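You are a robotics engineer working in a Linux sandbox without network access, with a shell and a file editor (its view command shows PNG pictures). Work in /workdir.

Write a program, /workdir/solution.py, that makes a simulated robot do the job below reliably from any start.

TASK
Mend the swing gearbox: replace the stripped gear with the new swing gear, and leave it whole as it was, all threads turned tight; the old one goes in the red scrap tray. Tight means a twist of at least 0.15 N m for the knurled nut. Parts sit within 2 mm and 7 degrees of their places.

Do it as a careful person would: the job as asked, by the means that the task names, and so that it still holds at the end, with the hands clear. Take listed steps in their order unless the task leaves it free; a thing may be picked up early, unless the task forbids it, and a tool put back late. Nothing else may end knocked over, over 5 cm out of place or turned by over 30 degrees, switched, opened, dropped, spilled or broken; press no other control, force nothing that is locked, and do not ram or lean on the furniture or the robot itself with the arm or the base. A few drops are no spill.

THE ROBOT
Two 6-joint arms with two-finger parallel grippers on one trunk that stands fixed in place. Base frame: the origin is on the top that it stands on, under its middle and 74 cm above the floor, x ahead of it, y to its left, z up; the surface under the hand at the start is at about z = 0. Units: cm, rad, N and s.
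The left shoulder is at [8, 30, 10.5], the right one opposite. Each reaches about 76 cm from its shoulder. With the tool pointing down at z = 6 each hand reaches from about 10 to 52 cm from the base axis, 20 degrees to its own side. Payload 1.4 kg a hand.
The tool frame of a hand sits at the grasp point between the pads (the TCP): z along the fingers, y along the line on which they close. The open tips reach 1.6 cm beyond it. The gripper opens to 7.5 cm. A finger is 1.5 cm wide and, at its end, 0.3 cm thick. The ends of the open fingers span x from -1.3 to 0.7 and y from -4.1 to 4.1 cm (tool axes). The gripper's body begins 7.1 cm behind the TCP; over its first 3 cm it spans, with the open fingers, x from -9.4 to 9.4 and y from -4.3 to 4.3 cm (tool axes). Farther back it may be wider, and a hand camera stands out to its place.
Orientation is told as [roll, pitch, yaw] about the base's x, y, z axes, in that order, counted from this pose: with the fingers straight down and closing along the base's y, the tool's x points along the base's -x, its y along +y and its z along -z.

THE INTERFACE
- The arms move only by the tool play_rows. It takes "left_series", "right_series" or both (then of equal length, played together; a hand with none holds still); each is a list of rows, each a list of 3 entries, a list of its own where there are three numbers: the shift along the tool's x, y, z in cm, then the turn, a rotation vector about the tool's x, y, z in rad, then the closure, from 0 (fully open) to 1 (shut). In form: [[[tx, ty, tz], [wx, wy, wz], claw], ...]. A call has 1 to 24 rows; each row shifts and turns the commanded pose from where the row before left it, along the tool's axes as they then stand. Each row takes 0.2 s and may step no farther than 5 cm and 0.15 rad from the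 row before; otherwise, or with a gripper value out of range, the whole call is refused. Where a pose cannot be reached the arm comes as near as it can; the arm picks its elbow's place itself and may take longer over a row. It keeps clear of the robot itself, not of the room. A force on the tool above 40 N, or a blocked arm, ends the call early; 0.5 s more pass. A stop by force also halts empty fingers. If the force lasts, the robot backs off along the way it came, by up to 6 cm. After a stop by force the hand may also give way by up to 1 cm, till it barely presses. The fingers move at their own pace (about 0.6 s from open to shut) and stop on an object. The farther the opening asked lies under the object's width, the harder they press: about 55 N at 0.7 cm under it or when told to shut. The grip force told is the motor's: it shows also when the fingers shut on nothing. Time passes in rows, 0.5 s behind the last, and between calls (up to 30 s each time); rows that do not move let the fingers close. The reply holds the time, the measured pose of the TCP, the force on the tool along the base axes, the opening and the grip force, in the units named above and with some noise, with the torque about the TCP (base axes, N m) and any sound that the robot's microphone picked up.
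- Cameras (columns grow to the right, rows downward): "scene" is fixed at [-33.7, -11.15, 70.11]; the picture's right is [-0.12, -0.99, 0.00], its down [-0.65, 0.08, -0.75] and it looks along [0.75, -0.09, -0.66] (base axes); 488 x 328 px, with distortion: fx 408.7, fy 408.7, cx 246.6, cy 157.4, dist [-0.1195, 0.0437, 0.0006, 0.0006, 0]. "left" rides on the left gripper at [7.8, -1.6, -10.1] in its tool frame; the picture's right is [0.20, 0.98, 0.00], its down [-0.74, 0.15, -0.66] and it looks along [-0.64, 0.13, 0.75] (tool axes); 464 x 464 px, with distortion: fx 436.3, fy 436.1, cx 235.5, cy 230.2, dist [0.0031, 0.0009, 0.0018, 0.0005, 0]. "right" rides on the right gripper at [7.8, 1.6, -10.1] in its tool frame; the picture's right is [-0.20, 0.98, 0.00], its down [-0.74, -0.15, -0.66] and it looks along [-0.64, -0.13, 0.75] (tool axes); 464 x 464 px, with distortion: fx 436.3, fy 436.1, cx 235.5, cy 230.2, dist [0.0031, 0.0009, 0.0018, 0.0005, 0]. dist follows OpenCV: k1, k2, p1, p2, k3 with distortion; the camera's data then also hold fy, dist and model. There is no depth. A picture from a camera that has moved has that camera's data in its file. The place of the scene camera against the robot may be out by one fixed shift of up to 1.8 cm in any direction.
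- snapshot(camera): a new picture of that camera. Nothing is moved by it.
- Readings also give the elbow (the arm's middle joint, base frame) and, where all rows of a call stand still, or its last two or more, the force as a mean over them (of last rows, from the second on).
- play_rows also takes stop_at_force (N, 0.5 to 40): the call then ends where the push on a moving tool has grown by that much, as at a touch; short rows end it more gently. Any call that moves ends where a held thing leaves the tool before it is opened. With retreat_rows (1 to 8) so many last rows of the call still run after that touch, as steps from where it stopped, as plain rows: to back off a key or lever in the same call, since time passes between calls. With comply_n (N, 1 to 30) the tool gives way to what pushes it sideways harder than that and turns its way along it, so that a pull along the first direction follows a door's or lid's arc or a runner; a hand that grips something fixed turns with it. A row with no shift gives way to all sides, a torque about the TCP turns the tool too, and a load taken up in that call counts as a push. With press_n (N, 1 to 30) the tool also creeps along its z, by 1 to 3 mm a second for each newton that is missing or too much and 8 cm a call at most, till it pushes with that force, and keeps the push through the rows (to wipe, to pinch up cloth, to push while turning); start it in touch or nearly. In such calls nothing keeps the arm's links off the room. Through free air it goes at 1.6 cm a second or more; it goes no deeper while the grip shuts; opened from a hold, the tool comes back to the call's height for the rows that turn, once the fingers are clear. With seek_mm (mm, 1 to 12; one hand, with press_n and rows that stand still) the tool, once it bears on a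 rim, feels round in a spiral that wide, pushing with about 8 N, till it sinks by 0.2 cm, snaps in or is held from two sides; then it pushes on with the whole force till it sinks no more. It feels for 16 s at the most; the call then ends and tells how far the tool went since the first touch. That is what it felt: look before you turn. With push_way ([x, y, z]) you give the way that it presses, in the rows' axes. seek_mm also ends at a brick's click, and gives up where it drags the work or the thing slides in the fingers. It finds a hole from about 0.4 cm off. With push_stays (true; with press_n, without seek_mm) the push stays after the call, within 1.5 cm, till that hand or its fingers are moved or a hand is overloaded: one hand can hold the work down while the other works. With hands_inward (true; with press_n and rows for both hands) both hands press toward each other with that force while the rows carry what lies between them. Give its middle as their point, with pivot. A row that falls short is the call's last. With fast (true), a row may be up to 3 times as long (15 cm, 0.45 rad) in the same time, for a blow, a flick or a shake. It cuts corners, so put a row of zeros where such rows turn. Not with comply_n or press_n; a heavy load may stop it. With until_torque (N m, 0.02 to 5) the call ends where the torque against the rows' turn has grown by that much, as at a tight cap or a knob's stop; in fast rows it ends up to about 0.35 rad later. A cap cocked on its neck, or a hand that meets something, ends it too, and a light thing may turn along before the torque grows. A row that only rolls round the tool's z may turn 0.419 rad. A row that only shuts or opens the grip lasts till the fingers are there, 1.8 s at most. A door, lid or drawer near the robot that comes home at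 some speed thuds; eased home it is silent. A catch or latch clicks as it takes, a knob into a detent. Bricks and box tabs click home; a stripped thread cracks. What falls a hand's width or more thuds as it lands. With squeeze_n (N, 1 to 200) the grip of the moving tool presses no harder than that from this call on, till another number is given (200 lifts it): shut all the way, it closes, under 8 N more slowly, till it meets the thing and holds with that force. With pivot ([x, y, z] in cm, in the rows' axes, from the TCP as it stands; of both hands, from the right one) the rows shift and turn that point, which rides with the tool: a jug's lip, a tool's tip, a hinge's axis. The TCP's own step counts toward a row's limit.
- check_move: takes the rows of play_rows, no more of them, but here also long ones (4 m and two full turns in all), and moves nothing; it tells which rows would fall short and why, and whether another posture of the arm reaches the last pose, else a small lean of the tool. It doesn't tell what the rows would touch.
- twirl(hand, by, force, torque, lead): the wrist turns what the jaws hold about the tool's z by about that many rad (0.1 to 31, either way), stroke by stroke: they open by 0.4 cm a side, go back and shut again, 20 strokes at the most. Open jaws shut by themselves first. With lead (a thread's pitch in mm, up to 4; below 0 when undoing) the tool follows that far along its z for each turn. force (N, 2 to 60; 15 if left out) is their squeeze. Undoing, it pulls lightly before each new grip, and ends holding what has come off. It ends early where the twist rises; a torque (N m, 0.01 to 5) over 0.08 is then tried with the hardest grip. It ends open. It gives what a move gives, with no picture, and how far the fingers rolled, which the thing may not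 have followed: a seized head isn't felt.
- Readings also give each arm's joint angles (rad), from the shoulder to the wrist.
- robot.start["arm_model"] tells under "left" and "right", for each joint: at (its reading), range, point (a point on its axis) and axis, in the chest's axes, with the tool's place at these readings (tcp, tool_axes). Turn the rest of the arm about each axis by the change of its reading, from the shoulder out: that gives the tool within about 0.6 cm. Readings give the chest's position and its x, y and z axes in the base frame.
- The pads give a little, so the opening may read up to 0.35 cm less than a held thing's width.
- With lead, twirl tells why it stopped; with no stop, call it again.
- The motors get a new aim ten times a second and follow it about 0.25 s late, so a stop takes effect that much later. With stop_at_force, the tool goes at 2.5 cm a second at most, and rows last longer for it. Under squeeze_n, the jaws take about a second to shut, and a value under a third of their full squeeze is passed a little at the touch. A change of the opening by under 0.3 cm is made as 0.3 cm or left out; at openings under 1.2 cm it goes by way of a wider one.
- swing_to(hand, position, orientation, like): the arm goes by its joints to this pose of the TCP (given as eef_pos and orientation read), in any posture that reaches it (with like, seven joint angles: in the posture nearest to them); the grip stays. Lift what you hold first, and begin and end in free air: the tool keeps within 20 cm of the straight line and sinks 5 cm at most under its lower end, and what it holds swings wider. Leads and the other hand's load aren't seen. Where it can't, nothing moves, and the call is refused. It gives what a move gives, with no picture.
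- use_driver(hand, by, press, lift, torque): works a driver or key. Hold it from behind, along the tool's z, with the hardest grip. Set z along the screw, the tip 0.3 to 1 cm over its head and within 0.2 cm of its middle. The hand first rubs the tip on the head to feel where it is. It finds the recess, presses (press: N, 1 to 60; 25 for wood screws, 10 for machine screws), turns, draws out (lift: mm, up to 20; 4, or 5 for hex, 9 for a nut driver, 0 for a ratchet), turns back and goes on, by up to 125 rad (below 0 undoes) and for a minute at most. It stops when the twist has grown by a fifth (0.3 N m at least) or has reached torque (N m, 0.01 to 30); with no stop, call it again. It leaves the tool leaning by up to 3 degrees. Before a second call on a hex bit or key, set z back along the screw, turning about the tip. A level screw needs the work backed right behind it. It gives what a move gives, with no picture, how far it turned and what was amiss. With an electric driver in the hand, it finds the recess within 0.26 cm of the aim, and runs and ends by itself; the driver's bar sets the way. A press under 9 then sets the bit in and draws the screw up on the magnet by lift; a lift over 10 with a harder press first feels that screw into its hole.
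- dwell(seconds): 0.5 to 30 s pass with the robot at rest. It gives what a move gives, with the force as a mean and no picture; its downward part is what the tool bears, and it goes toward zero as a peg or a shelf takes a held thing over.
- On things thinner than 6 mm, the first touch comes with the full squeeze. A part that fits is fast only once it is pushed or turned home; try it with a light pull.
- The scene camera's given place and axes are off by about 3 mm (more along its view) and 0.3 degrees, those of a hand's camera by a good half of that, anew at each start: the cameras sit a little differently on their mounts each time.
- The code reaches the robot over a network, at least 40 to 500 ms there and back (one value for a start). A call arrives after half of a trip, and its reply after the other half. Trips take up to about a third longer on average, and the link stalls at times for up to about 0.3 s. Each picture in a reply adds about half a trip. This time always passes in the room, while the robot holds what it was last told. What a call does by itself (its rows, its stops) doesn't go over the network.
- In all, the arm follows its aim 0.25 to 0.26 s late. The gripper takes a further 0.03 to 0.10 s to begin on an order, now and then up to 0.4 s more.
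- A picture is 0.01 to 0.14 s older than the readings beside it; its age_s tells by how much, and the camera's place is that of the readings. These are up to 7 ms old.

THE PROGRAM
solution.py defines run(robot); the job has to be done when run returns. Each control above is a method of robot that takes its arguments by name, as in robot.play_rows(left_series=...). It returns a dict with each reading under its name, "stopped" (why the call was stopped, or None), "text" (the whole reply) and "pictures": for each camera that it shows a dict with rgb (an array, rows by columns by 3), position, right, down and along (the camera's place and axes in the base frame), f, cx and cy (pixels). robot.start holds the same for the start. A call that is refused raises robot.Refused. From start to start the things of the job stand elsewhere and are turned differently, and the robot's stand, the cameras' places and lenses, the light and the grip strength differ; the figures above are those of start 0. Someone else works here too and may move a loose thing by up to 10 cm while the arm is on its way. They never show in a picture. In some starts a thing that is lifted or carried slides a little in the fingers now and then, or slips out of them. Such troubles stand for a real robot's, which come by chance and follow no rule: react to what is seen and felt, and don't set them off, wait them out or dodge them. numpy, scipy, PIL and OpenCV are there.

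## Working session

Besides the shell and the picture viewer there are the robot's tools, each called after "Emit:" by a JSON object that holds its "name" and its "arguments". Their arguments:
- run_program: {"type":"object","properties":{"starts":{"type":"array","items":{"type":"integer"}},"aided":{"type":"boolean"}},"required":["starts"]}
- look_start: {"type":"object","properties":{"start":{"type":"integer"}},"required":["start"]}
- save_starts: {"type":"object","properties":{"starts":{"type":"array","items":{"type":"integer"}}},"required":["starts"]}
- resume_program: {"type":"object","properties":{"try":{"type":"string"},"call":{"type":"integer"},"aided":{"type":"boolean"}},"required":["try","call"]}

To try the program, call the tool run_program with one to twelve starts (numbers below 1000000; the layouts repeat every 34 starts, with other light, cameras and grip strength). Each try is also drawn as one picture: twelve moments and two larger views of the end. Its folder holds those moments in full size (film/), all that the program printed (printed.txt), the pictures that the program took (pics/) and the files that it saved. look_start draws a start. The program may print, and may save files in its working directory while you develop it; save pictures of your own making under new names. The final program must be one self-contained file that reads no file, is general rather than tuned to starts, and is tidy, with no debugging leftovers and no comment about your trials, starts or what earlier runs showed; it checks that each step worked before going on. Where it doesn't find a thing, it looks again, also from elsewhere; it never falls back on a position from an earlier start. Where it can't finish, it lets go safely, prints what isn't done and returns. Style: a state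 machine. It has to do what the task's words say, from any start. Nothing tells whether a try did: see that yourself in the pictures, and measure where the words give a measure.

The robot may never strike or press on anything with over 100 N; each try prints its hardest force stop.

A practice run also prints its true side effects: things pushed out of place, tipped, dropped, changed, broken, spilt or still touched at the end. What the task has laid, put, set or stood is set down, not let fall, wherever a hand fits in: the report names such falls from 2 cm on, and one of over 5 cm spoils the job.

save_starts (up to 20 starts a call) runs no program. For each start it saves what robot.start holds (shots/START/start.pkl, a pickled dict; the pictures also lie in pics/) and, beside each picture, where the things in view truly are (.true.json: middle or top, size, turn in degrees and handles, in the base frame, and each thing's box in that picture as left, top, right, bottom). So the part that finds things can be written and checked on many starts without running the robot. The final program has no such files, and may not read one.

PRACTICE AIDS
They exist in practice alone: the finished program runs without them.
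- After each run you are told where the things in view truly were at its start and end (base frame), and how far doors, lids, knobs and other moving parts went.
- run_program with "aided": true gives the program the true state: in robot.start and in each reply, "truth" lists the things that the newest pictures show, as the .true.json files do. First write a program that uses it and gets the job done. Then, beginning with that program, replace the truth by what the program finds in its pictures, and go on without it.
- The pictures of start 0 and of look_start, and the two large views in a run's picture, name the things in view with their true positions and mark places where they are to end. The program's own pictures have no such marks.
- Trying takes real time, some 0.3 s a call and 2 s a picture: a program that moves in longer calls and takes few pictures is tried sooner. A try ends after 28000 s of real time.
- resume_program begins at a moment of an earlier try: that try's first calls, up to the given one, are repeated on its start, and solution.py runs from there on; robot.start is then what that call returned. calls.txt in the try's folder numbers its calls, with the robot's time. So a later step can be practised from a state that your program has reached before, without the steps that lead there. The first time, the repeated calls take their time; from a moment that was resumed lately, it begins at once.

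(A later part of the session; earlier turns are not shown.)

Emit:
{"name": "run_program", "arguments": {"starts": [183,184,185,186,187,188,189,190,191,192,193,194], "aided": false}}

```text
start 183: the program ran to its end; ended at 1325 s after 1049 calls; force stops 0; side effects: none; picture: runs/044_start183/film.png
truly, at the start (base frame, cm): swing gear case middle [33.1, -15.4, 3.8], turned -16.0 degrees; new swing gear middle [23.0, 5.7, 1.5], turned -33.0 degrees; worm wheel middle [31.0, -17.7, 5.6], turned -16.0 degrees; gearbox cover middle [32.3, -18.1, 6.5], turned -16.0 degrees; knurled nut middle [26.9, -16.6, 7.0], turned -16.0 degrees; knurled nut middle [37.7, -19.7, 7.0], turned -16.0 degrees; scrap top [51.8, -26.1, 0.4], turned -48.0 degrees; red scrap tray middle [51.8, -26.1, 1.2], turned -48.0 degrees; blue spares tray middle [23.0, 5.7, 0.6], turned -33.0 degrees; gearbox leaflet middle [55.9, 10.3, 13.3], turned -49.0 degrees
truly, at the end (base frame, cm): swing gear case middle [33.1, -15.4, 3.8], turned -16.0 degrees; worm wheel middle [31.0, -17.7, 5.6], turned -16.0 degrees; gearbox cover middle [32.4, -18.1, 6.4], turned -16.0 degrees; knurled nut middle [26.9, -16.6, 7.0], turned 6.0 degrees; knurled nut middle [37.7, -19.7, 7.0], turned -35.0 degrees; stripped gear middle [54.3, -26.6, 1.5], turned -41.0 degrees; scrap top [51.8, -26.1, 0.4], turned -48.0 degrees; blue spares tray middle [23.0, 5.7, 0.6], turned -33.0 degrees; red scrap tray middle [51.8, -26.1, 1.2], turned -48.0 degrees; gearbox leaflet middle [55.9, 10.3, 13.3], turned -49.0 degrees
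grasp: the second nut is not where it was
The gearbox is mended.

start 184: the program ran to its end; ended at 1306 s after 958 calls; force stops 0; side effects: none; picture: runs/044_start184/film.png
truly, at the start (base frame, cm): swing gear case middle [32.2, 19.7, 3.8], turned -137.0 degrees; new swing gear middle [56.6, 38.0, 1.5], turned -164.0 degrees; worm wheel middle [31.3, 22.7, 5.6], turned -137.0 degrees; gearbox cover middle [30.2, 21.7, 6.5], turned -137.0 degrees; knurled nut middle [34.3, 25.5, 7.0], turned -137.0 degrees; knurled nut middle [26.2, 17.9, 7.0], turned -137.0 degrees; blue spares tray middle [56.6, 38.0, 0.6], turned -164.0 degrees; gearbox leaflet middle [57.7, 2.3, 13.3], turned -131.0 degrees; red scrap tray middle [21.9, 2.7, 1.2], turned -150.0 degrees
truly, at the end (base frame, cm): swing gear case middle [32.2, 19.6, 3.8], turned -137.0 degrees; worm wheel middle [31.2, 22.7, 5.6], turned -137.0 degrees; gearbox cover middle [30.2, 21.7, 6.4], turned -137.0 degrees; knurled nut middle [34.3, 25.5, 7.0], turned -143.0 degrees; knurled nut middle [26.2, 17.8, 7.0], turned -126.0 degrees; stripped gear middle [23.2, 2.9, 1.5], turned -166.0 degrees; red scrap tray middle [21.9, 2.7, 1.2], turned -150.0 degrees; blue spares tray middle [56.6, 38.0, 0.6], turned -164.0 degrees
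The gearbox is mended.

start 185: the program ran to its end; ended at 845 s after 496 calls; force stops 0; side effects: none; picture: runs/044_start185/film.png
truly, at the start (base frame, cm): swing gear case middle [27.7, -18.3, 3.8], turned -86.0 degrees; new swing gear middle [19.6, 4.9, 1.5], turned -25.0 degrees; gearbox cover middle [24.9, -18.5, 6.5], turned -86.0 degrees; knurled nut middle [24.5, -12.9, 7.0], turned -86.0 degrees; scrap top [52.4, -25.2, 0.4], turned -43.0 degrees; red scrap tray middle [52.4, -25.2, 1.2], turned -43.0 degrees; blue spares tray middle [19.6, 4.9, 0.6], turned -25.0 degrees; gearbox leaflet middle [55.3, 6.9, 13.3], turned -54.0 degrees
truly, at the end (base frame, cm): swing gear case middle [27.7, -18.3, 3.8], turned -87.0 degrees; new swing gear middle [19.6, 4.9, 1.5], turned -25.0 degrees; gearbox cover middle [24.9, -18.5, 6.5], turned -87.0 degrees; knurled nut middle [24.5, -12.9, 7.0], turned -87.0 degrees; knurled nut middle [31.4, -36.9, 1.1], turned 157.0 degrees; scrap top [52.4, -25.2, 0.4], turned -43.0 degrees; blue spares tray middle [19.6, 4.9, 0.6], turned -25.0 degrees; red scrap tray middle [52.4, -25.2, 1.2], turned -43.0 degrees; gearbox leaflet middle [55.3, 6.9, 13.3], turned -54.0 degrees
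put_aside: the right arm was stopped: stopped in row 10 (right hand): the held thing left the tool; the commanded pose is now the measured one
grasp: the fingers have met the first nut
grasp: the fingers have met the first nut
grasp: the fingers have met the first nut
grasp: the fingers have met the first nut
grasp: the fingers have met the first nut
grasp: the fingers have met the first nut
grasp: the fingers have met the first nut
grasp: the fingers have met the first nut
grasp: the fingers have met the first nut
grasp: the fingers have met the first nut
put_aside: the first nut is yet to be seen standing
Not done: the first nut is yet to be put on the table.
Not done: the second nut is yet to be put on the table.
Not done: the cover is yet to be put on the table.
Not done: the worm wheel is yet to be put on the table.
Not done: the stripped gear is yet to be put in the scrap tray.
Not done: the new gear is yet to be put in its place.
Not done: the worm wheel is yet to be put in its place.
Not done: the cover is yet to be put in its place.
Not done: the second nut is yet to be put in its place and turned tight.
Not done: the first nut is yet to be put in its place and turned tight.

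start 186: the program ran to its end; ended at 1347 s after 1058 calls; force stops 1, the hardest at 40 N; side effects: none; picture: runs/044_start186/film.png
truly, at the start (base frame, cm): swing gear case middle [38.5, 17.5, 3.8], turned -172.0 degrees; new swing gear middle [55.3, 38.6, 1.5], turned -103.0 degrees; gearbox cover middle [38.1, 20.2, 6.5], turned -172.0 degrees; knurled nut middle [43.7, 21.0, 7.0], turned -172.0 degrees; knurled nut middle [32.6, 19.4, 7.0], turned -172.0 degrees; scrap top [24.3, 4.3, 0.4], turned -134.0 degrees; blue spares tray middle [55.3, 38.6, 0.6], turned -103.0 degrees; red scrap tray middle [24.3, 4.3, 1.2], turned -134.0 degrees; gearbox leaflet middle [58.4, -2.4, 13.3], turned -135.0 degrees
truly, at the end (base frame, cm): swing gear case middle [38.5, 17.5, 3.8], turned -172.0 degrees; worm wheel middle [39.5, 20.4, 5.6], turned -171.0 degrees; gearbox cover middle [38.2, 20.3, 6.4], turned -172.0 degrees; knurled nut middle [43.7, 21.0, 7.0], turned 177.0 degrees; knurled nut middle [32.6, 19.4, 7.0], turned -87.0 degrees; stripped gear middle [26.1, 4.4, 1.5], turned 159.0 degrees; scrap top [24.3, 4.3, 0.4], turned -134.0 degrees; red scrap tray middle [24.3, 4.3, 1.2], turned -134.0 degrees; blue spares tray middle [55.3, 38.6, 0.6], turned -103.0 degrees
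put_aside: the left arm was stopped: stopped in row 1 (left hand): the force on the tool passed its limit at 40 N (the readings are from after the stop); the commanded pose is now the measured one
The gearbox is mended.

start 187: the program ran to its end; ended at 1283 s after 1031 calls; force stops 0; side effects: none; picture: runs/044_start187/film.png
truly, at the start (base frame, cm): swing gear case middle [33.2, -3.6, 3.8], turned -53.0 degrees; new swing gear middle [14.6, 14.6, 1.5], turned -35.0 degrees; gearbox cover middle [31.0, -5.3, 6.5], turned -53.0 degrees; knurled nut middle [27.6, -0.8, 7.0], turned -53.0 degrees; knurled nut middle [34.3, -9.8, 7.0], turned -53.0 degrees; scrap top [46.9, -21.0, 0.4], turned -56.0 degrees; red scrap tray middle [46.9, -21.0, 1.2], turned -56.0 degrees; blue spares tray middle [14.6, 14.6, 0.6], turned -35.0 degrees; gearbox leaflet middle [53.3, 15.8, 13.3], turned -47.0 degrees
truly, at the end (base frame, cm): swing gear case middle [33.2, -3.6, 3.8], turned -53.0 degrees; gearbox cover middle [31.0, -5.4, 6.4], turned -53.0 degrees; knurled nut middle [27.6, -0.8, 7.0], turned -45.0 degrees; knurled nut middle [34.3, -9.8, 7.0], turned -28.0 degrees; stripped gear middle [48.1, -22.1, 1.5], turned -97.0 degrees; scrap top [46.9, -21.0, 0.4], turned -56.0 degrees; blue spares tray middle [14.6, 14.6, 0.6], turned -35.0 degrees; red scrap tray middle [46.9, -21.0, 1.2], turned -56.0 degrees; gearbox leaflet middle [53.3, 15.8, 13.3], turned -47.0 degrees
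The gearbox is mended.

start 188: the program ran to its end; ended at 1333 s after 962 calls; force stops 0; side effects: none; picture: runs/044_start188/film.png
truly, at the start (base frame, cm): swing gear case middle [23.5, -10.0, 3.8], turned -76.0 degrees; new swing gear middle [36.7, 15.6, 1.5], turned -63.0 degrees; worm wheel middle [20.4, -9.4, 5.6], turned -76.0 degrees; gearbox cover middle [20.8, -10.7, 6.5], turned -76.0 degrees; knurled nut middle [19.4, -5.3, 7.0], turned -76.0 degrees; knurled nut middle [22.1, -16.2, 7.0], turned -76.0 degrees; scrap top [32.4, -33.2, 0.4], turned -79.0 degrees; red scrap tray middle [32.4, -33.2, 1.2], turned -79.0 degrees; blue spares tray middle [36.7, 15.6, 0.6], turned -63.0 degrees; gearbox leaflet middle [62.5, -6.4, 13.3], turned -90.0 degrees
truly, at the end (base frame, cm): swing gear case middle [23.5, -10.1, 3.8], turned -76.0 degrees; worm wheel middle [20.4, -9.4, 5.6], turned -76.0 degrees; gearbox cover middle [20.7, -10.8, 6.4], turned -76.0 degrees; knurled nut middle [19.4, -5.3, 7.0], turned -70.0 degrees; knurled nut middle [22.1, -16.2, 7.0], turned -22.0 degrees; stripped gear middle [32.9, -34.4, 1.5], turned -146.0 degrees; scrap top [32.4, -33.2, 0.4], turned -79.0 degrees; red scrap tray middle [32.4, -33.2, 1.2], turned -79.0 degrees; blue spares tray middle [36.7, 15.6, 0.6], turned -63.0 degrees
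grasp: the first nut is not where it was
The gearbox is mended.

start 189: the program ran to its end; ended at 1236 s after 986 calls; force stops 0; side effects: none; picture: runs/044_start189/film.png
truly, at the start (base frame, cm): swing gear case middle [29.2, -3.5, 3.8], turned -35.0 degrees; new swing gear middle [17.0, 13.5, 1.5], turned -54.0 degrees; worm wheel middle [26.4, -5.0, 5.6], turned -35.0 degrees; gearbox cover middle [27.6, -5.8, 6.5], turned -35.0 degrees; knurled nut middle [23.0, -2.5, 7.0], turned -35.0 degrees; knurled nut middle [32.1, -9.0, 7.0], turned -35.0 degrees; scrap top [47.0, -18.7, 0.4], turned -52.0 degrees; red scrap tray middle [47.0, -18.7, 1.2], turned -52.0 degrees; gearbox leaflet middle [49.8, 18.1, 13.3], turned -48.0 degrees; blue spares tray middle [17.0, 13.5, 0.6], turned -54.0 degrees
truly, at the end (base frame, cm): swing gear case middle [29.2, -3.5, 3.8], turned -35.0 degrees; worm wheel middle [26.5, -5.0, 5.6], turned -35.0 degrees; gearbox cover middle [27.6, -5.9, 6.4], turned -35.0 degrees; knurled nut middle [23.0, -2.5, 7.0], turned -39.0 degrees; knurled nut middle [32.1, -9.0, 7.0], turned -6.0 degrees; stripped gear middle [48.3, -19.4, 1.5], turned -76.0 degrees; scrap top [47.0, -18.8, 0.4], turned -52.0 degrees; blue spares tray middle [17.0, 13.5, 0.6], turned -54.0 degrees; gearbox leaflet middle [49.8, 18.1, 13.3], turned -48.0 degrees; red scrap tray middle [47.0, -18.8, 1.2], turned -52.0 degrees
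The gearbox is mended.

start 190: the program ran to its end; ended at 1153 s after 1025 calls; force stops 0; side effects: none; picture: runs/044_start190/film.png
truly, at the start (base frame, cm): swing gear case middle [38.5, 16.5, 3.8], turned -137.0 degrees; new swing gear middle [55.9, 37.2, 1.5], turned -109.0 degrees; worm wheel middle [37.6, 19.5, 5.6], turned -137.0 degrees; gearbox cover middle [36.6, 18.6, 6.5], turned -137.0 degrees; knurled nut middle [40.7, 22.4, 7.0], turned -137.0 degrees; knurled nut middle [32.5, 14.8, 7.0], turned -137.0 degrees; scrap top [22.4, 2.2, 0.4], turned -128.0 degrees; blue spares tray middle [55.9, 37.2, 0.6], turned -109.0 degrees; gearbox leaflet middle [55.8, -0.1, 13.3], turned -135.0 degrees; red scrap tray middle [22.4, 2.2, 1.2], turned -128.0 degrees
truly, at the end (base frame, cm): swing gear case middle [38.5, 16.5, 3.8], turned -137.0 degrees; worm wheel middle [37.6, 19.5, 5.6], turned -136.0 degrees; gearbox cover middle [36.5, 18.5, 6.4], turned -137.0 degrees; knurled nut middle [40.7, 22.4, 7.0], turned -169.0 degrees; knurled nut middle [32.5, 14.8, 7.0], turned -148.0 degrees; stripped gear middle [24.1, 2.8, 1.5], turned -162.0 degrees; scrap top [22.4, 2.2, 0.4], turned -128.0 degrees; red scrap tray middle [22.4, 2.2, 1.2], turned -128.0 degrees; blue spares tray middle [55.9, 37.2, 0.6], turned -109.0 degrees
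The gearbox is mended.

start 191: the program ran to its end; ended at 1346 s after 932 calls; force stops 0; side effects: none; picture: runs/044_start191/film.png
truly, at the start (base frame, cm): swing gear case middle [31.0, -13.6, 3.8], turned -47.0 degrees; gearbox cover middle [28.9, -15.5, 6.5], turned -47.0 degrees; knurled nut middle [25.1, -11.4, 7.0], turned -47.0 degrees; knurled nut middle [32.8, -19.6, 7.0], turned -47.0 degrees; scrap top [53.1, -27.9, 0.4], turned -56.0 degrees; red scrap tray middle [53.1, -27.9, 1.2], turned -56.0 degrees; gearbox leaflet middle [56.0, 6.4, 13.3], turned -44.0 degrees; blue spares tray middle [17.6, 7.6, 0.6], turned -70.0 degrees
truly, at the end (base frame, cm): swing gear case middle [31.0, -13.6, 3.8], turned -47.0 degrees; gearbox cover middle [28.9, -15.5, 6.4], turned -47.0 degrees; knurled nut middle [25.1, -11.4, 7.0], turned -57.0 degrees; knurled nut middle [32.8, -19.6, 7.0], turned -43.0 degrees; stripped gear middle [54.6, -28.3, 1.5], turned -88.0 degrees; scrap top [53.1, -27.9, 0.4], turned -56.0 degrees; blue spares tray middle [17.6, 7.6, 0.6], turned -70.0 degrees; red scrap tray middle [53.1, -27.9, 1.2], turned -56.0 degrees
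The gearbox is mended.

start 192: the program ran to its end; ended at 1335 s after 1031 calls; force stops 0; side effects: none; picture: runs/044_start192/film.png
truly, at the start (base frame, cm): swing gear case middle [17.3, 11.5, 3.8], turned -87.0 degrees; new swing gear middle [26.8, 33.0, 1.5], turned -114.0 degrees; worm wheel middle [14.4, 12.8, 5.6], turned -87.0 degrees; gearbox cover middle [14.5, 11.4, 6.5], turned -87.0 degrees; knurled nut middle [14.2, 17.0, 7.0], turned -87.0 degrees; knurled nut middle [14.8, 5.8, 7.0], turned -87.0 degrees; blue spares tray middle [26.8, 33.0, 0.6], turned -114.0 degrees; red scrap tray middle [29.7, -14.9, 1.2], turned -82.0 degrees; gearbox leaflet middle [59.1, 14.4, 13.3], turned -93.0 degrees
truly, at the end (base frame, cm): swing gear case middle [17.3, 11.5, 3.8], turned -87.0 degrees; worm wheel middle [14.4, 12.8, 5.6], turned -87.0 degrees; gearbox cover middle [14.5, 11.4, 6.4], turned -87.0 degrees; knurled nut middle [14.2, 17.0, 7.0], turned -51.0 degrees; knurled nut middle [14.8, 5.8, 7.0], turned -24.0 degrees; stripped gear middle [30.8, -14.8, 1.5], turned -93.0 degrees; scrap top [29.7, -14.9, 0.4], turned -82.0 degrees; blue spares tray middle [26.8, 33.0, 0.6], turned -114.0 degrees; red scrap tray middle [29.7, -14.9, 1.2], turned -82.0 degrees
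The gearbox is mended.

start 193: the program ran to its end; ended at 1322 s after 1033 calls; force stops 0; side effects: none; picture: runs/044_start193/film.png
truly, at the start (base frame, cm): swing gear case middle [33.7, -11.7, 3.8], turned -65.0 degrees; new swing gear middle [10.8, 8.4, 1.5], turned -45.0 degrees; gearbox cover middle [31.1, -12.9, 6.5], turned -65.0 degrees; knurled nut middle [28.8, -7.8, 7.0], turned -65.0 degrees; knurled nut middle [33.5, -18.0, 7.0], turned -65.0 degrees; scrap top [48.7, -28.1, 0.4], turned -50.0 degrees; red scrap tray middle [48.7, -28.1, 1.2], turned -50.0 degrees; gearbox leaflet middle [52.3, 9.3, 13.3], turned -46.0 degrees; blue spares tray middle [10.8, 8.4, 0.6], turned -45.0 degrees
truly, at the end (base frame, cm): swing gear case middle [33.7, -11.7, 3.8], turned -65.0 degrees; gearbox cover middle [31.2, -12.9, 6.4], turned -65.0 degrees; knurled nut middle [28.8, -7.8, 7.0], turned -77.0 degrees; knurled nut middle [33.5, -18.0, 7.0], turned -2.0 degrees; stripped gear middle [49.9, -28.9, 1.5], turned -104.0 degrees; scrap top [48.7, -28.1, 0.4], turned -50.0 degrees; blue spares tray middle [10.8, 8.4, 0.6], turned -45.0 degrees; red scrap tray middle [48.7, -28.1, 1.2], turned -50.0 degrees; gearbox leaflet middle [52.3, 9.3, 13.3], turned -46.0 degrees
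grasp: the new gear is not where it was
The gearbox is mended.

start 194: the program ran to its end; ended at 1229 s after 936 calls; force stops 0; side effects: none; picture: runs/044_start194/film.png
truly, at the start (base frame, cm): swing gear case middle [29.9, 18.6, 3.8], turned -100.0 degrees; new swing gear middle [29.8, 38.8, 1.5], turned -103.0 degrees; worm wheel middle [27.3, 20.4, 5.6], turned -100.0 degrees; gearbox cover middle [27.1, 19.1, 6.5], turned -100.0 degrees; knurled nut middle [28.1, 24.6, 7.0], turned -100.0 degrees; knurled nut middle [26.1, 13.5, 7.0], turned -100.0 degrees; scrap top [29.4, -10.1, 0.4], turned -71.0 degrees; blue spares tray middle [29.8, 38.8, 0.6], turned -103.0 degrees; gearbox leaflet middle [58.3, 18.4, 13.3], turned -95.0 degrees; red scrap tray middle [29.4, -10.1, 1.2], turned -71.0 degrees
truly, at the end (base frame, cm): swing gear case middle [29.9, 18.6, 3.8], turned -100.0 degrees; worm wheel middle [27.3, 20.4, 5.6], turned -100.0 degrees; gearbox cover middle [27.0, 19.1, 6.4], turned -100.0 degrees; knurled nut middle [28.1, 24.6, 7.0], turned -112.0 degrees; knurled nut middle [26.1, 13.5, 7.0], turned -102.0 degrees; stripped gear middle [31.5, -11.7, 1.5], turned -149.0 degrees; scrap top [29.4, -10.1, 0.4], turned -71.0 degrees; blue spares tray middle [29.8, 38.8, 0.6], turned -103.0 degrees; red scrap tray middle [29.4, -10.1, 1.2], turned -71.0 degrees
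The gearbox is mended.
```

```bash
cd /workdir && cp solution.py tmp/solution_044.py; ls runs/044_start185 runs/044_start185/pics | head -30; ls runs/044_start185/pics | wc -l; sed -n 95,175p runs/044_start185/calls.txt | cut -c1-220
```

```text
runs/044_start185:
calls.txt
film
film.png
pics
printed.txt
solution.py

runs/044_start185/pics:
000_left.json
000_left.png
000_right.json
000_right.png
000_scene.json
000_scene.png
003_scene.json
003_scene.png
006_right.json
006_right.png
008_right.json
008_right.png
011_right.json
011_right.png
014_right.json
014_right.png
016_right.json
016_right.png
018_right.json
018_right.png
021_right.json
228
95 138.5 s snapshot
96 139.4 s play_rows
97 140.5 s play_rows
98 141.7 s play_rows
99 145.3 s play_rows
100 146.4 s play_rows
101 147.4 s play_rows
102 150.5 s play_rows
103 150.6 s snapshot
104 151.6 s play_rows
105 152.6 s play_rows
106 153.4 s play_rows
107 154.8 s play_rows
108 158.5 s play_rows
109 159.3 s play_rows
110 160.1 s play_rows
111 161.2 s play_rows
112 162.2 s play_rows
113 165.2 s play_rows
114 165.3 s snapshot
115 166.3 s play_rows
116 167.3 s play_rows
117 168.7 s play_rows
118 172.5 s play_rows
119 173.3 s play_rows
120 174.2 s play_rows
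121 175.2 s play_rows
122 176.2 s play_rows
123 179.3 s play_rows
124 179.4 s snapshot
125 180.4 s play_rows
126 181.5 s play_rows
127 182.7 s play_rows
128 186.4 s play_rows
129 187.2 s play_rows
130 188.0 s play_rows
131 188.1 s snapshot
132 191.3 s play_rows
133 192.5 s play_rows
134 193.3 s play_rows
135 194.3 s play_rows
136 197.0 s play_rows
137 197.1 s snapshot
138 198.5 s play_rows
139 199.9 s play_rows
140 200.0 s snapshot
141 203.0 s play_rows
142 203.1 s snapshot
143 208.1 s play_rows
144 208.2 s snapshot
145 213.8 s play_rows
146 215.4 s play_rows
147 215.5 s snapshot
148 221.2 s play_rows
149 224.2 s play_rows
150 224.3 s snapshot
151 241.7 s play_rows
152 241.8 s snapshot
153 244.8 s play_rows
154 244.8 s snapshot
155 249.8 s play_rows
156 249.9 s snapshot
157 255.6 s play_rows
158 257.2 s play_rows
159 257.3 s snapshot
160 263.1 s play_rows
161 266.1 s play_rows
162 266.2 s snapshot
163 279.5 s play_rows
164 282.3 s play_rows
165 282.4 s snapshot
166 283.6 s play_rows
167 284.4 s play_rows
168 285.2 s play_rows
169 285.3 s snapshot
170 286.5 s play_rows
171 287.6 s play_rows
172 288.6 s play_rows
173 289.6 s play_rows
174 290.4 s play_rows
175 291.5 s play_rows
```

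View /workdir/runs/044_start185/film.png

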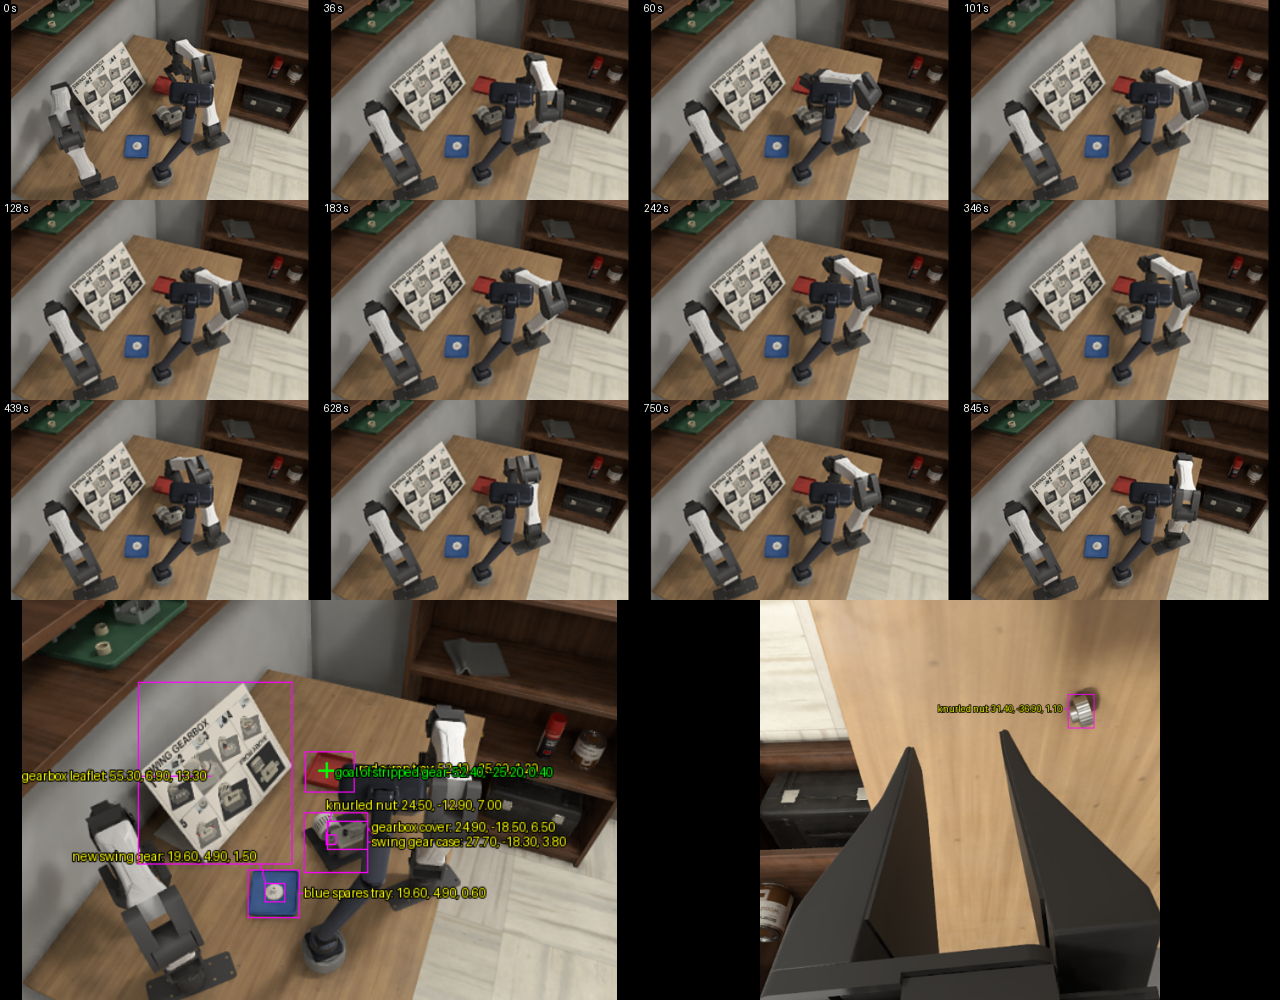

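```bash
cd /workdir && cat mont.py; ls runs/044_start185/pics/*.png | sed 's/.*\///' | tr '\n' ' '; P=runs/044_start185/pics; python3 mont.py 4 0.7 $P/131_right.png $P/137_right.png $P/140_right.png $P/142_right.png $P/144_right.png $P/147_right.png $P/150_right.png $P/152_right.png $P/156_right.png $P/162_right.png $P/165_right.png $P/169_right.png
```

```text
import sys,cv2,numpy as np,os
def mont(files,out='tmp/a.png',cols=3,scale=1.0,crop=None):
    ims=[]
    for f in files:
        im=cv2.imread(f) if isinstance(f,str) else f
        if crop: im=im[crop[1]:crop[3],crop[0]:crop[2]]
        im=cv2.resize(im,None,fx=scale,fy=scale,interpolation=cv2.INTER_CUBIC)
        if isinstance(f,str): cv2.putText(im,os.path.basename(f)[:-4],(3,14),0,0.45,(0,255,255),1)
        ims.append(im)
    H=max(i.shape[0] for i in ims);W=max(i.shape[1] for i in ims)
    ims=[cv2.copyMakeBorder(i,0,H-i.shape[0],0,W-i.shape[1],0) for i in ims]
    cols=min(cols,len(ims))
    while len(ims)%cols: ims.append(ims[0]*0)
    cv2.imwrite(out,np.vstack([np.hstack(ims[r:r+cols]) for r in range(0,len(ims),cols)]))
if __name__=='__main__':
    mont(sys.argv[3:],cols=int(sys.argv[1]),scale=float(sys.argv[2]))
000_left.png 000_right.png 000_scene.png 003_scene.png 006_right.png 008_right.png 011_right.png 014_right.png 016_right.png 018_right.png 021_right.png 023_right.png 025_right.png 028_right.png 030_right.png 034_right.png 036_right.png 048_right.png 057_right.png 069_right.png 081_right.png 092_right.png 104_right.png 115_right.png 124_right.png 137_right.png 148_right.png 156_right.png 163_right.png 166_right.png 169_right.png 171_right.png 175_right.png 178_right.png 181_right.png 183_right.png 185_right.png 189_right.png 192_right.png 196_right.png 200_right.png 212_right.png 215_right.png 219_right.png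 223_right.png 235_right.png 238_right.png 240_right.png 242_right.png 246_right.png 249_right.png 252_right.png 254_right.png 256_right.png 259_right.png 263_right.png 266_right.png 271_right.png 282_right.png 285_right.png 289_right.png 292_right.png 303_right.png 306_right.png 310_right.png 313_right.png 325_right.png 329_right.png 332_right.png 335_right.png 346_right.png 350_right.png 352_right.png 354_right.png 357_right.png 360_right.png 363_right.png 365_right.png 367_right.png 370_right.png 373_right.png 377_right.png 381_right.png 392_right.png 395_right.png 398_right.png 403_right.png 415_right.png 418_right.png 421_right.png 424_right.png 437_right.png 440_right.png 443_right.png 447_right.png 460_right.png 463_right.png 465_right.png 467_right.png 470_right.png 473_right.png 476_right.png 478_right.png 480_right.png 483_right.png 486_right.png 489_right.png 496_right.png 507_right.png 514_right.png 521_right.png 528_right.png 531_right.png 534_right.png [ WARN:0@0.013] global loadsave.cpp:275 findDecoder imread_('runs/044_start185/pics/131_right.png'): can't open/read file: check file path/integrity
Traceback (most recent call last):
  File "/workdir/mont.py", line 16, in <module>
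    mont(sys.argv[3:],cols=int(sys.argv[1]),scale=float(sys.argv[2]))
    ~~~~^^^^^^^^^^^^^^^^^^^^^^^^^^^^^^^^^^^^^^^^^^^^^^^^^^^^^^^^^^^^^
  File "/workdir/mont.py", line 7, in mont
    im=cv2.resize(im,None,fx=scale,fy=scale,interpolation=cv2.INTER_CUBIC)
cv2.error: OpenCV(4.12.0) /io/opencv/modules/imgproc/src/resize.cpp:4208: error: (-215:Assertion failed) !ssize.empty() in function 'resize'
```

View /workdir/tmp/a.png

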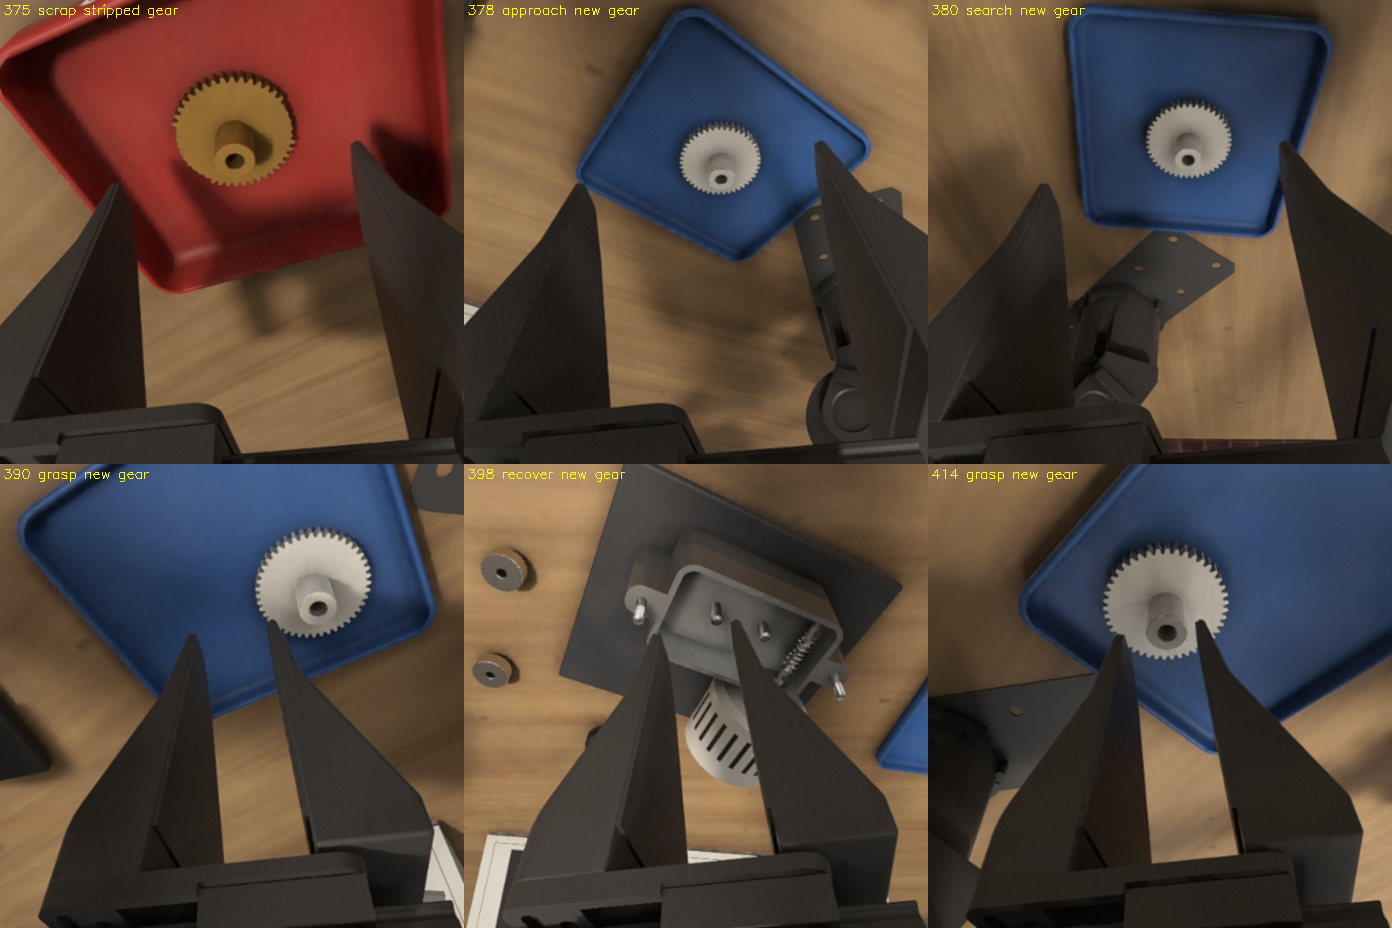

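```bash
cd /workdir && P=runs/044_start185/pics; python3 mont.py 5 0.6 $(for n in 137 148 156 163 166 169 171 175 178 181 183 185 189 192 196 200 212 215 219 223; do echo $P/${n}_right.png; done)
```

```text
(no output)
```

View /workdir/tmp/a.png

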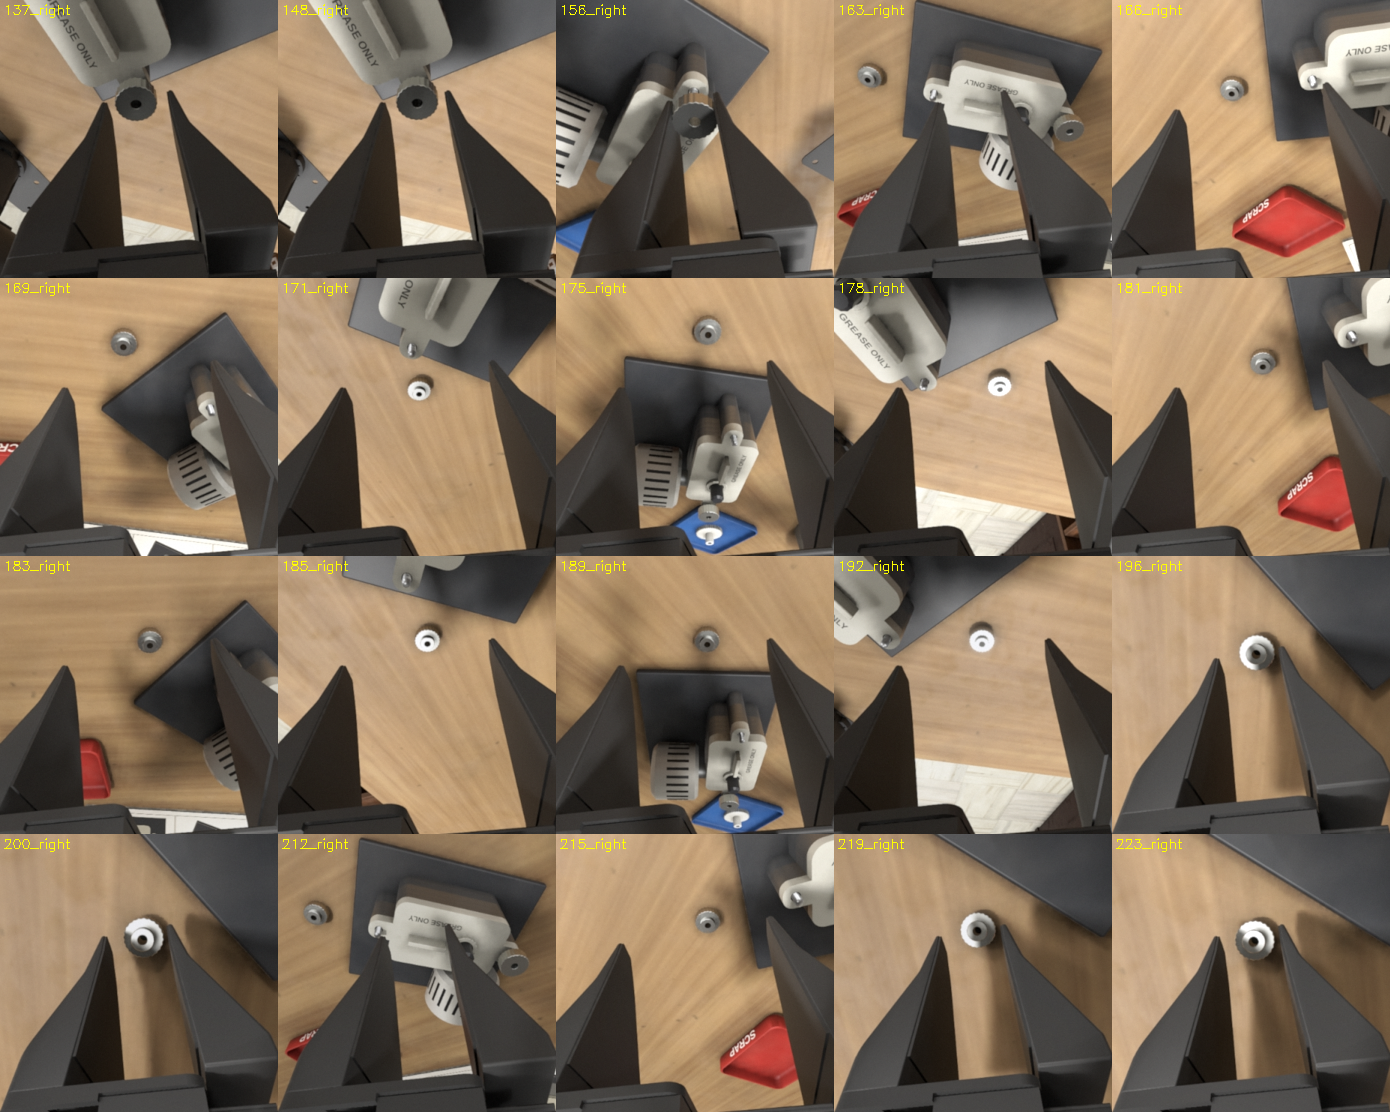

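```bash
cd /workdir && cat dev/dbg.py; cat tmp/e_drop.py; cat dev/build.py dev/main.py; cat dev/fake.py dev/ed.py
```

```text
import pickle,numpy as np,builtins,cv2,os
from geo import *
np.set_printoptions(precision=2,suppress=True,linewidth=220)
LOG=[];N=[0];F=[None];JOB=[None];STATES=[]
def dbg_log(*a):
    if F[0] is None: F[0]=open('log.txt','w')
    print(*a,file=F[0],flush=True)
def dbg(a,n,opt):
    N[0]+=1;r=a.reply
    extra=[l for l in r['text'].split('\n') if not l.startswith(('left_','right_','chest','time','left joints','right joints'))]
    dbg_log(f"    .{N[0]} {a.side[0]}{n} {opt or ''} t={r['time']} p={a.told[:3,3]} s={np.round(np.degrees(a.stance(a.told)))} e={a.told[:3,3]-a.command[:3,3]} F={np.round(r[a.side+'_force'])} Mz={r[a.side+'_moment'][2]} w={a.width} g={r[a.side+'_grasp_force']}",r['stopped'] or '',*extra)
def dbg_pic(a,data,p):
    N[0]+=1;p.n=N[0];ok,png=cv2.imencode('.png',data['rgb'])
    p.rec=dict(data={k:v for k,v in data.items() if k!='rgb'},png=png,T=a.told.copy(),w=a.width,h=a.side,mount=a.mount.copy(),pose=p.pose.copy(),n=N[0],errors=a.errors.copy(),fits=[],state=STATES[-1][1] if STATES else '',truth=TRUTH[0]);LOG.append(p.rec)
def dbg_sync(a,now,asked):
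    if abs(asked-now).max()>0.012: dbg_log('sync',(1000*(asked-now)).round())
def dbg_note(p,**k): p.__dict__.update(k)
def dbg_box(b,p,seen,change,moved):
    p.rec['fits'].append(('box',seen,[(q.name,q.at,q.pose) for q in b.parts]));p.rec['pose']=p.pose.copy()
    dbg_log(f"  #{p.n} box {getattr(p,'box',0):.2f}/{getattr(p,'count',0)} d={change[:3]} {np.degrees(change[3:]).round(1)} z={b.box[2,3]:.2f} tilt={np.degrees(tilt(b.box)):.1f}",'MOVED' if moved else '')
def dbg_part(b,p,part,seen,share,pose):
    if seen is not None: p.rec['fits'].append((part.name,seen,share))
    dbg_log(f"  #{p.n} {part.name} {part.at.split()[-1]} {share:.2f}",*([] if pose is None else [pose[:3,3],np.degrees(pose[:2,2]).round(1),'%.0f'%np.degrees(heading(pose))]))
def dbg_find(b,P,part,pose,share,count):
    if share>0.4:
        dbg_log(f"  #{P[0].n}-{P[-1].n} find {part.name} {share:.2f} {count:.0f}",part.middle(pose),'%.0f'%np.degrees(np.arccos(np.clip(pose[2,2],-1,1))),'taken' if b.taken(pose,part) else '')
def dbg_state(j,state):
    JOB[0]=j;name=state.__name__+(' '+j.part.name if j.steps else '')
    dbg_log(f"== {name} (call {N[0]}, t={j.arm.reply['time'] if j.arm else 0})")
    snap=dict(parts=[(p.at,p.pose) for p in j.parts],flags=[(p.sure,p.askew) for p in j.parts],steps=len(j.steps),side=j.arm and j.arm.side,arms=[{k:getattr(a,k) for k in('errors','spread','command','claw','mount','told_mount','mount_share','chain')} for a in j.arms],
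              rest={k:v for k,v in j.__dict__.items() if k not in('survey','robot','arms','arm','nuts','cover','wheel','old_gear','new_gear','parts','steps')})
    STATES.append((N[0],name,pickle.dumps(snap)))
def dbg_lost(j):
    dbg_log('LOST');j.arm.look();j.robot.snapshot(camera='scene');N[0]+=1
def dbg_plan(j):
    pal=np.array([[0,0,0],[90,140,190],[0,0,255],[255,0,0],[200,200,200]],np.uint8);cv2.imwrite('plan.png',cv2.resize(pal[j.plan.colours][::-1,::-1],None,fx=4,fy=4,interpolation=0))
def save(): pickle.dump(LOG,open('log.pkl','wb'));pickle.dump(STATES,open('states.pkl','wb'))
for k,v in list(globals().items()):
    if k.startswith('dbg'): setattr(builtins,k,v)
def restore(robot,run,call=None,name=None,nth=0):
    """a Job as it was at the last state begun at or before dbg call number `call`"""
    import job,glob
    d=glob.glob(f'/workdir/runs/{run}*')[0];S=pickle.load(open(d+'/states.pkl','rb'))
    n,nm,blob=[s for s in S if s[0]<=call][-1] if name is None else [s for s in S if s[1]==name and (call is None or s[0]==call)][nth]
    snap=pickle.loads(blob);now=robot.start
    robot_start=pickle.load(open('/workdir/shots/0/start.pkl','rb'))
    class R: start=robot_start
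    j=job.Job(R);j.robot=robot;j.__dict__.update(snap['rest'])
    for p,(at,pose) in zip(j.parts,snap['parts']): p.at,p.pose=at,pose
    for p,f in zip(j.parts,snap.get('flags',[])): p.sure,p.askew=f
    j.steps=j.steps[len(j.steps)-snap['steps']:]
    for a,s in zip(j.arms,snap['arms']):
        a.__dict__.update(s);a.robot=robot
        if now is not None: a.read(now)
        if a.side==snap['side']: j.arm=a
    N[0]=n
    return j,getattr(j,nm.split()[0])

def go(j,state):
    """runs the state machine from a state on"""
    survey=j.survey
    def first(): del j.survey;return state
    j.survey=first
    try: j.run()
    finally: save()

TRUTH=[None]
class Spy:
    """passes the calls on and keeps the newest truth for the log"""
    def __init__(s,r): s.r=r
    def __getattr__(s,k): return getattr(s.r,k)
    def snapshot(s,**k):
        r=s.r.snapshot(**k);TRUTH[0]=r.get('truth');return r
import sys;sys.path.insert(0,'/workdir/dev')
import dbg,job,time
from job import *
def run(robot):
    j,_=dbg.restore(dbg.Spy(robot),'038_start162',None,'approach new gear')
    a=j.arm
    rng=np.random.default_rng(SEED)
    try:
        for part,name,lean in ((j.nuts[0],'knurled nut',0.7),(j.nuts[1],'knurled nut',0.4),(j.wheel,'worm wheel',0.2),(j.new_gear,'new swing gear',0.8),(j.cover,'gearbox cover',0.0)):
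            j.steps=[(part,SEAT)]
            s=j.approach
            while s!=j.deliver:
                dbg_state(j,s);s=s()
            j.look()
            spot=next(j.spots(part))
            a.travel(a.reachable(spot[:3,3]+(j.carry_height()-1)*UP,rng.uniform(-1,1),lean),j.carry_height())
            a.open(FULL_OPEN);part.at,part.pose=LOOSE,shift(*spot[:3,3])
            next(j.views(spot[:3,3]))
            c=[t for t in dbg.TRUTH[0] if t['name']==name]
            if not c: print(name,'unseen');continue
            t=min(c,key=lambda t:norm(t['centre']-spot[:3,3]));print(t,spot[:3,3])
            part.pose=shift(*t['centre'][:2])
            for p in j.views(np.array(t['centre'])): print(p.n,end=' ')
            print()
    finally: dbg.save()
"""python3 dev/build.py [dev]  -> solution.py (clean single file, or with 'dev' the same file with its logging hooks)"""
import ast,sys,re
dev=len(sys.argv)>1 and sys.argv[1]=='dev'
out=[]
for m in 'geo vis models arm parts bench job'.split():
    src=open(f'/workdir/dev/{m}.py').read();lines=src.split('\n');drop=set()
    for n in ast.walk(ast.parse(src)):
        if isinstance(n,ast.ImportFrom) and n.names[0].name=='*': drop|=set(range(n.lineno-1,n.end_lineno))
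        if not dev and isinstance(n,ast.Expr) and isinstance(n.value,ast.Call) and getattr(n.value.func,'id','').startswith('dbg'): drop|=set(range(n.lineno-1,n.end_lineno))
    out.append('\n'.join(l for i,l in enumerate(lines) if i not in drop).strip('\n'))
text='\n\n\n'.join(out)+'\n'
if dev:
    text=open('/workdir/dev/main.py').read()
else:
    assert 'dbg' not in text
    for i,l in enumerate(text.split('\n')):
        if len(l)>120: print('long',i+1,len(l),l.strip()[:60])
compile(text,'solution.py','exec')
open('/workdir/solution.py','w').write(text);print(len(text.split('\n')),'lines')
import sys;sys.path.insert(0,'/workdir/dev')
import dbg,job
def run(robot):
    try: job.run(dbg.Spy(robot))
    finally: dbg.save()
"""smoke test: a robot that follows its commands exactly and always shows the start's pictures"""
import sys,pickle,os;sys.path.insert(0,'/workdir/dev')
from geo import *
import runpy
class Fake:
    class Refused(Exception): pass
    def __init__(s,n):
        s.start=pickle.load(open(f'/workdir/shots/{n}/start.pkl','rb'));s.now=dict(s.start);s.n=0
    def snapshot(s,camera): return s.now
    def play_rows(s,left_series=None,right_series=None,**k):
        s.n+=1;s.now=dict(s.now,stopped=None,text='')
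        if s.n>int(sys.argv[1]): raise SystemExit('ok')
        for side,rows in(('left',left_series),('right',right_series)):
            if rows:
                T=frame(s.now[side+'_eef_pos'],Rotation.from_euler('xyz',s.now[side+'_orientation']).as_matrix()@DOWN)
                for r in rows: T=T@nudge(np.r_[r[0],r[1]])
                s.now[side+'_eef_pos']=T[:3,3].tolist();s.now[side+'_orientation']=Rotation.from_matrix(T[:3,:3]@DOWN).as_euler('xyz').tolist();s.now[side+'_grip_width']=7.5*(1-rows[-1][2])
        return s.now
os.makedirs('/workdir/tmp/fake',exist_ok=True);os.chdir('/workdir/tmp/fake')
runpy.run_path('/workdir/solution.py')['run'](Fake(0))
def sub(path,old,new,count=1):
    p='/workdir/dev/'+path;s=open(p).read()
    assert s.count(old)>=1,('missing',old[:60])
    assert count!=1 or s.count(old)==1,('many',old[:60])
    open(p,'w').write(s.replace(old,new))
def between(path,start,end,new):
    p='/workdir/dev/'+path;s=open(p).read()
    assert s.count(start)==1,('start',s.count(start),start);i=s.index(start);j=s.index(end,i+1) if end else len(s)
    open(p,'w').write(s[:i]+new+s[j:])
```

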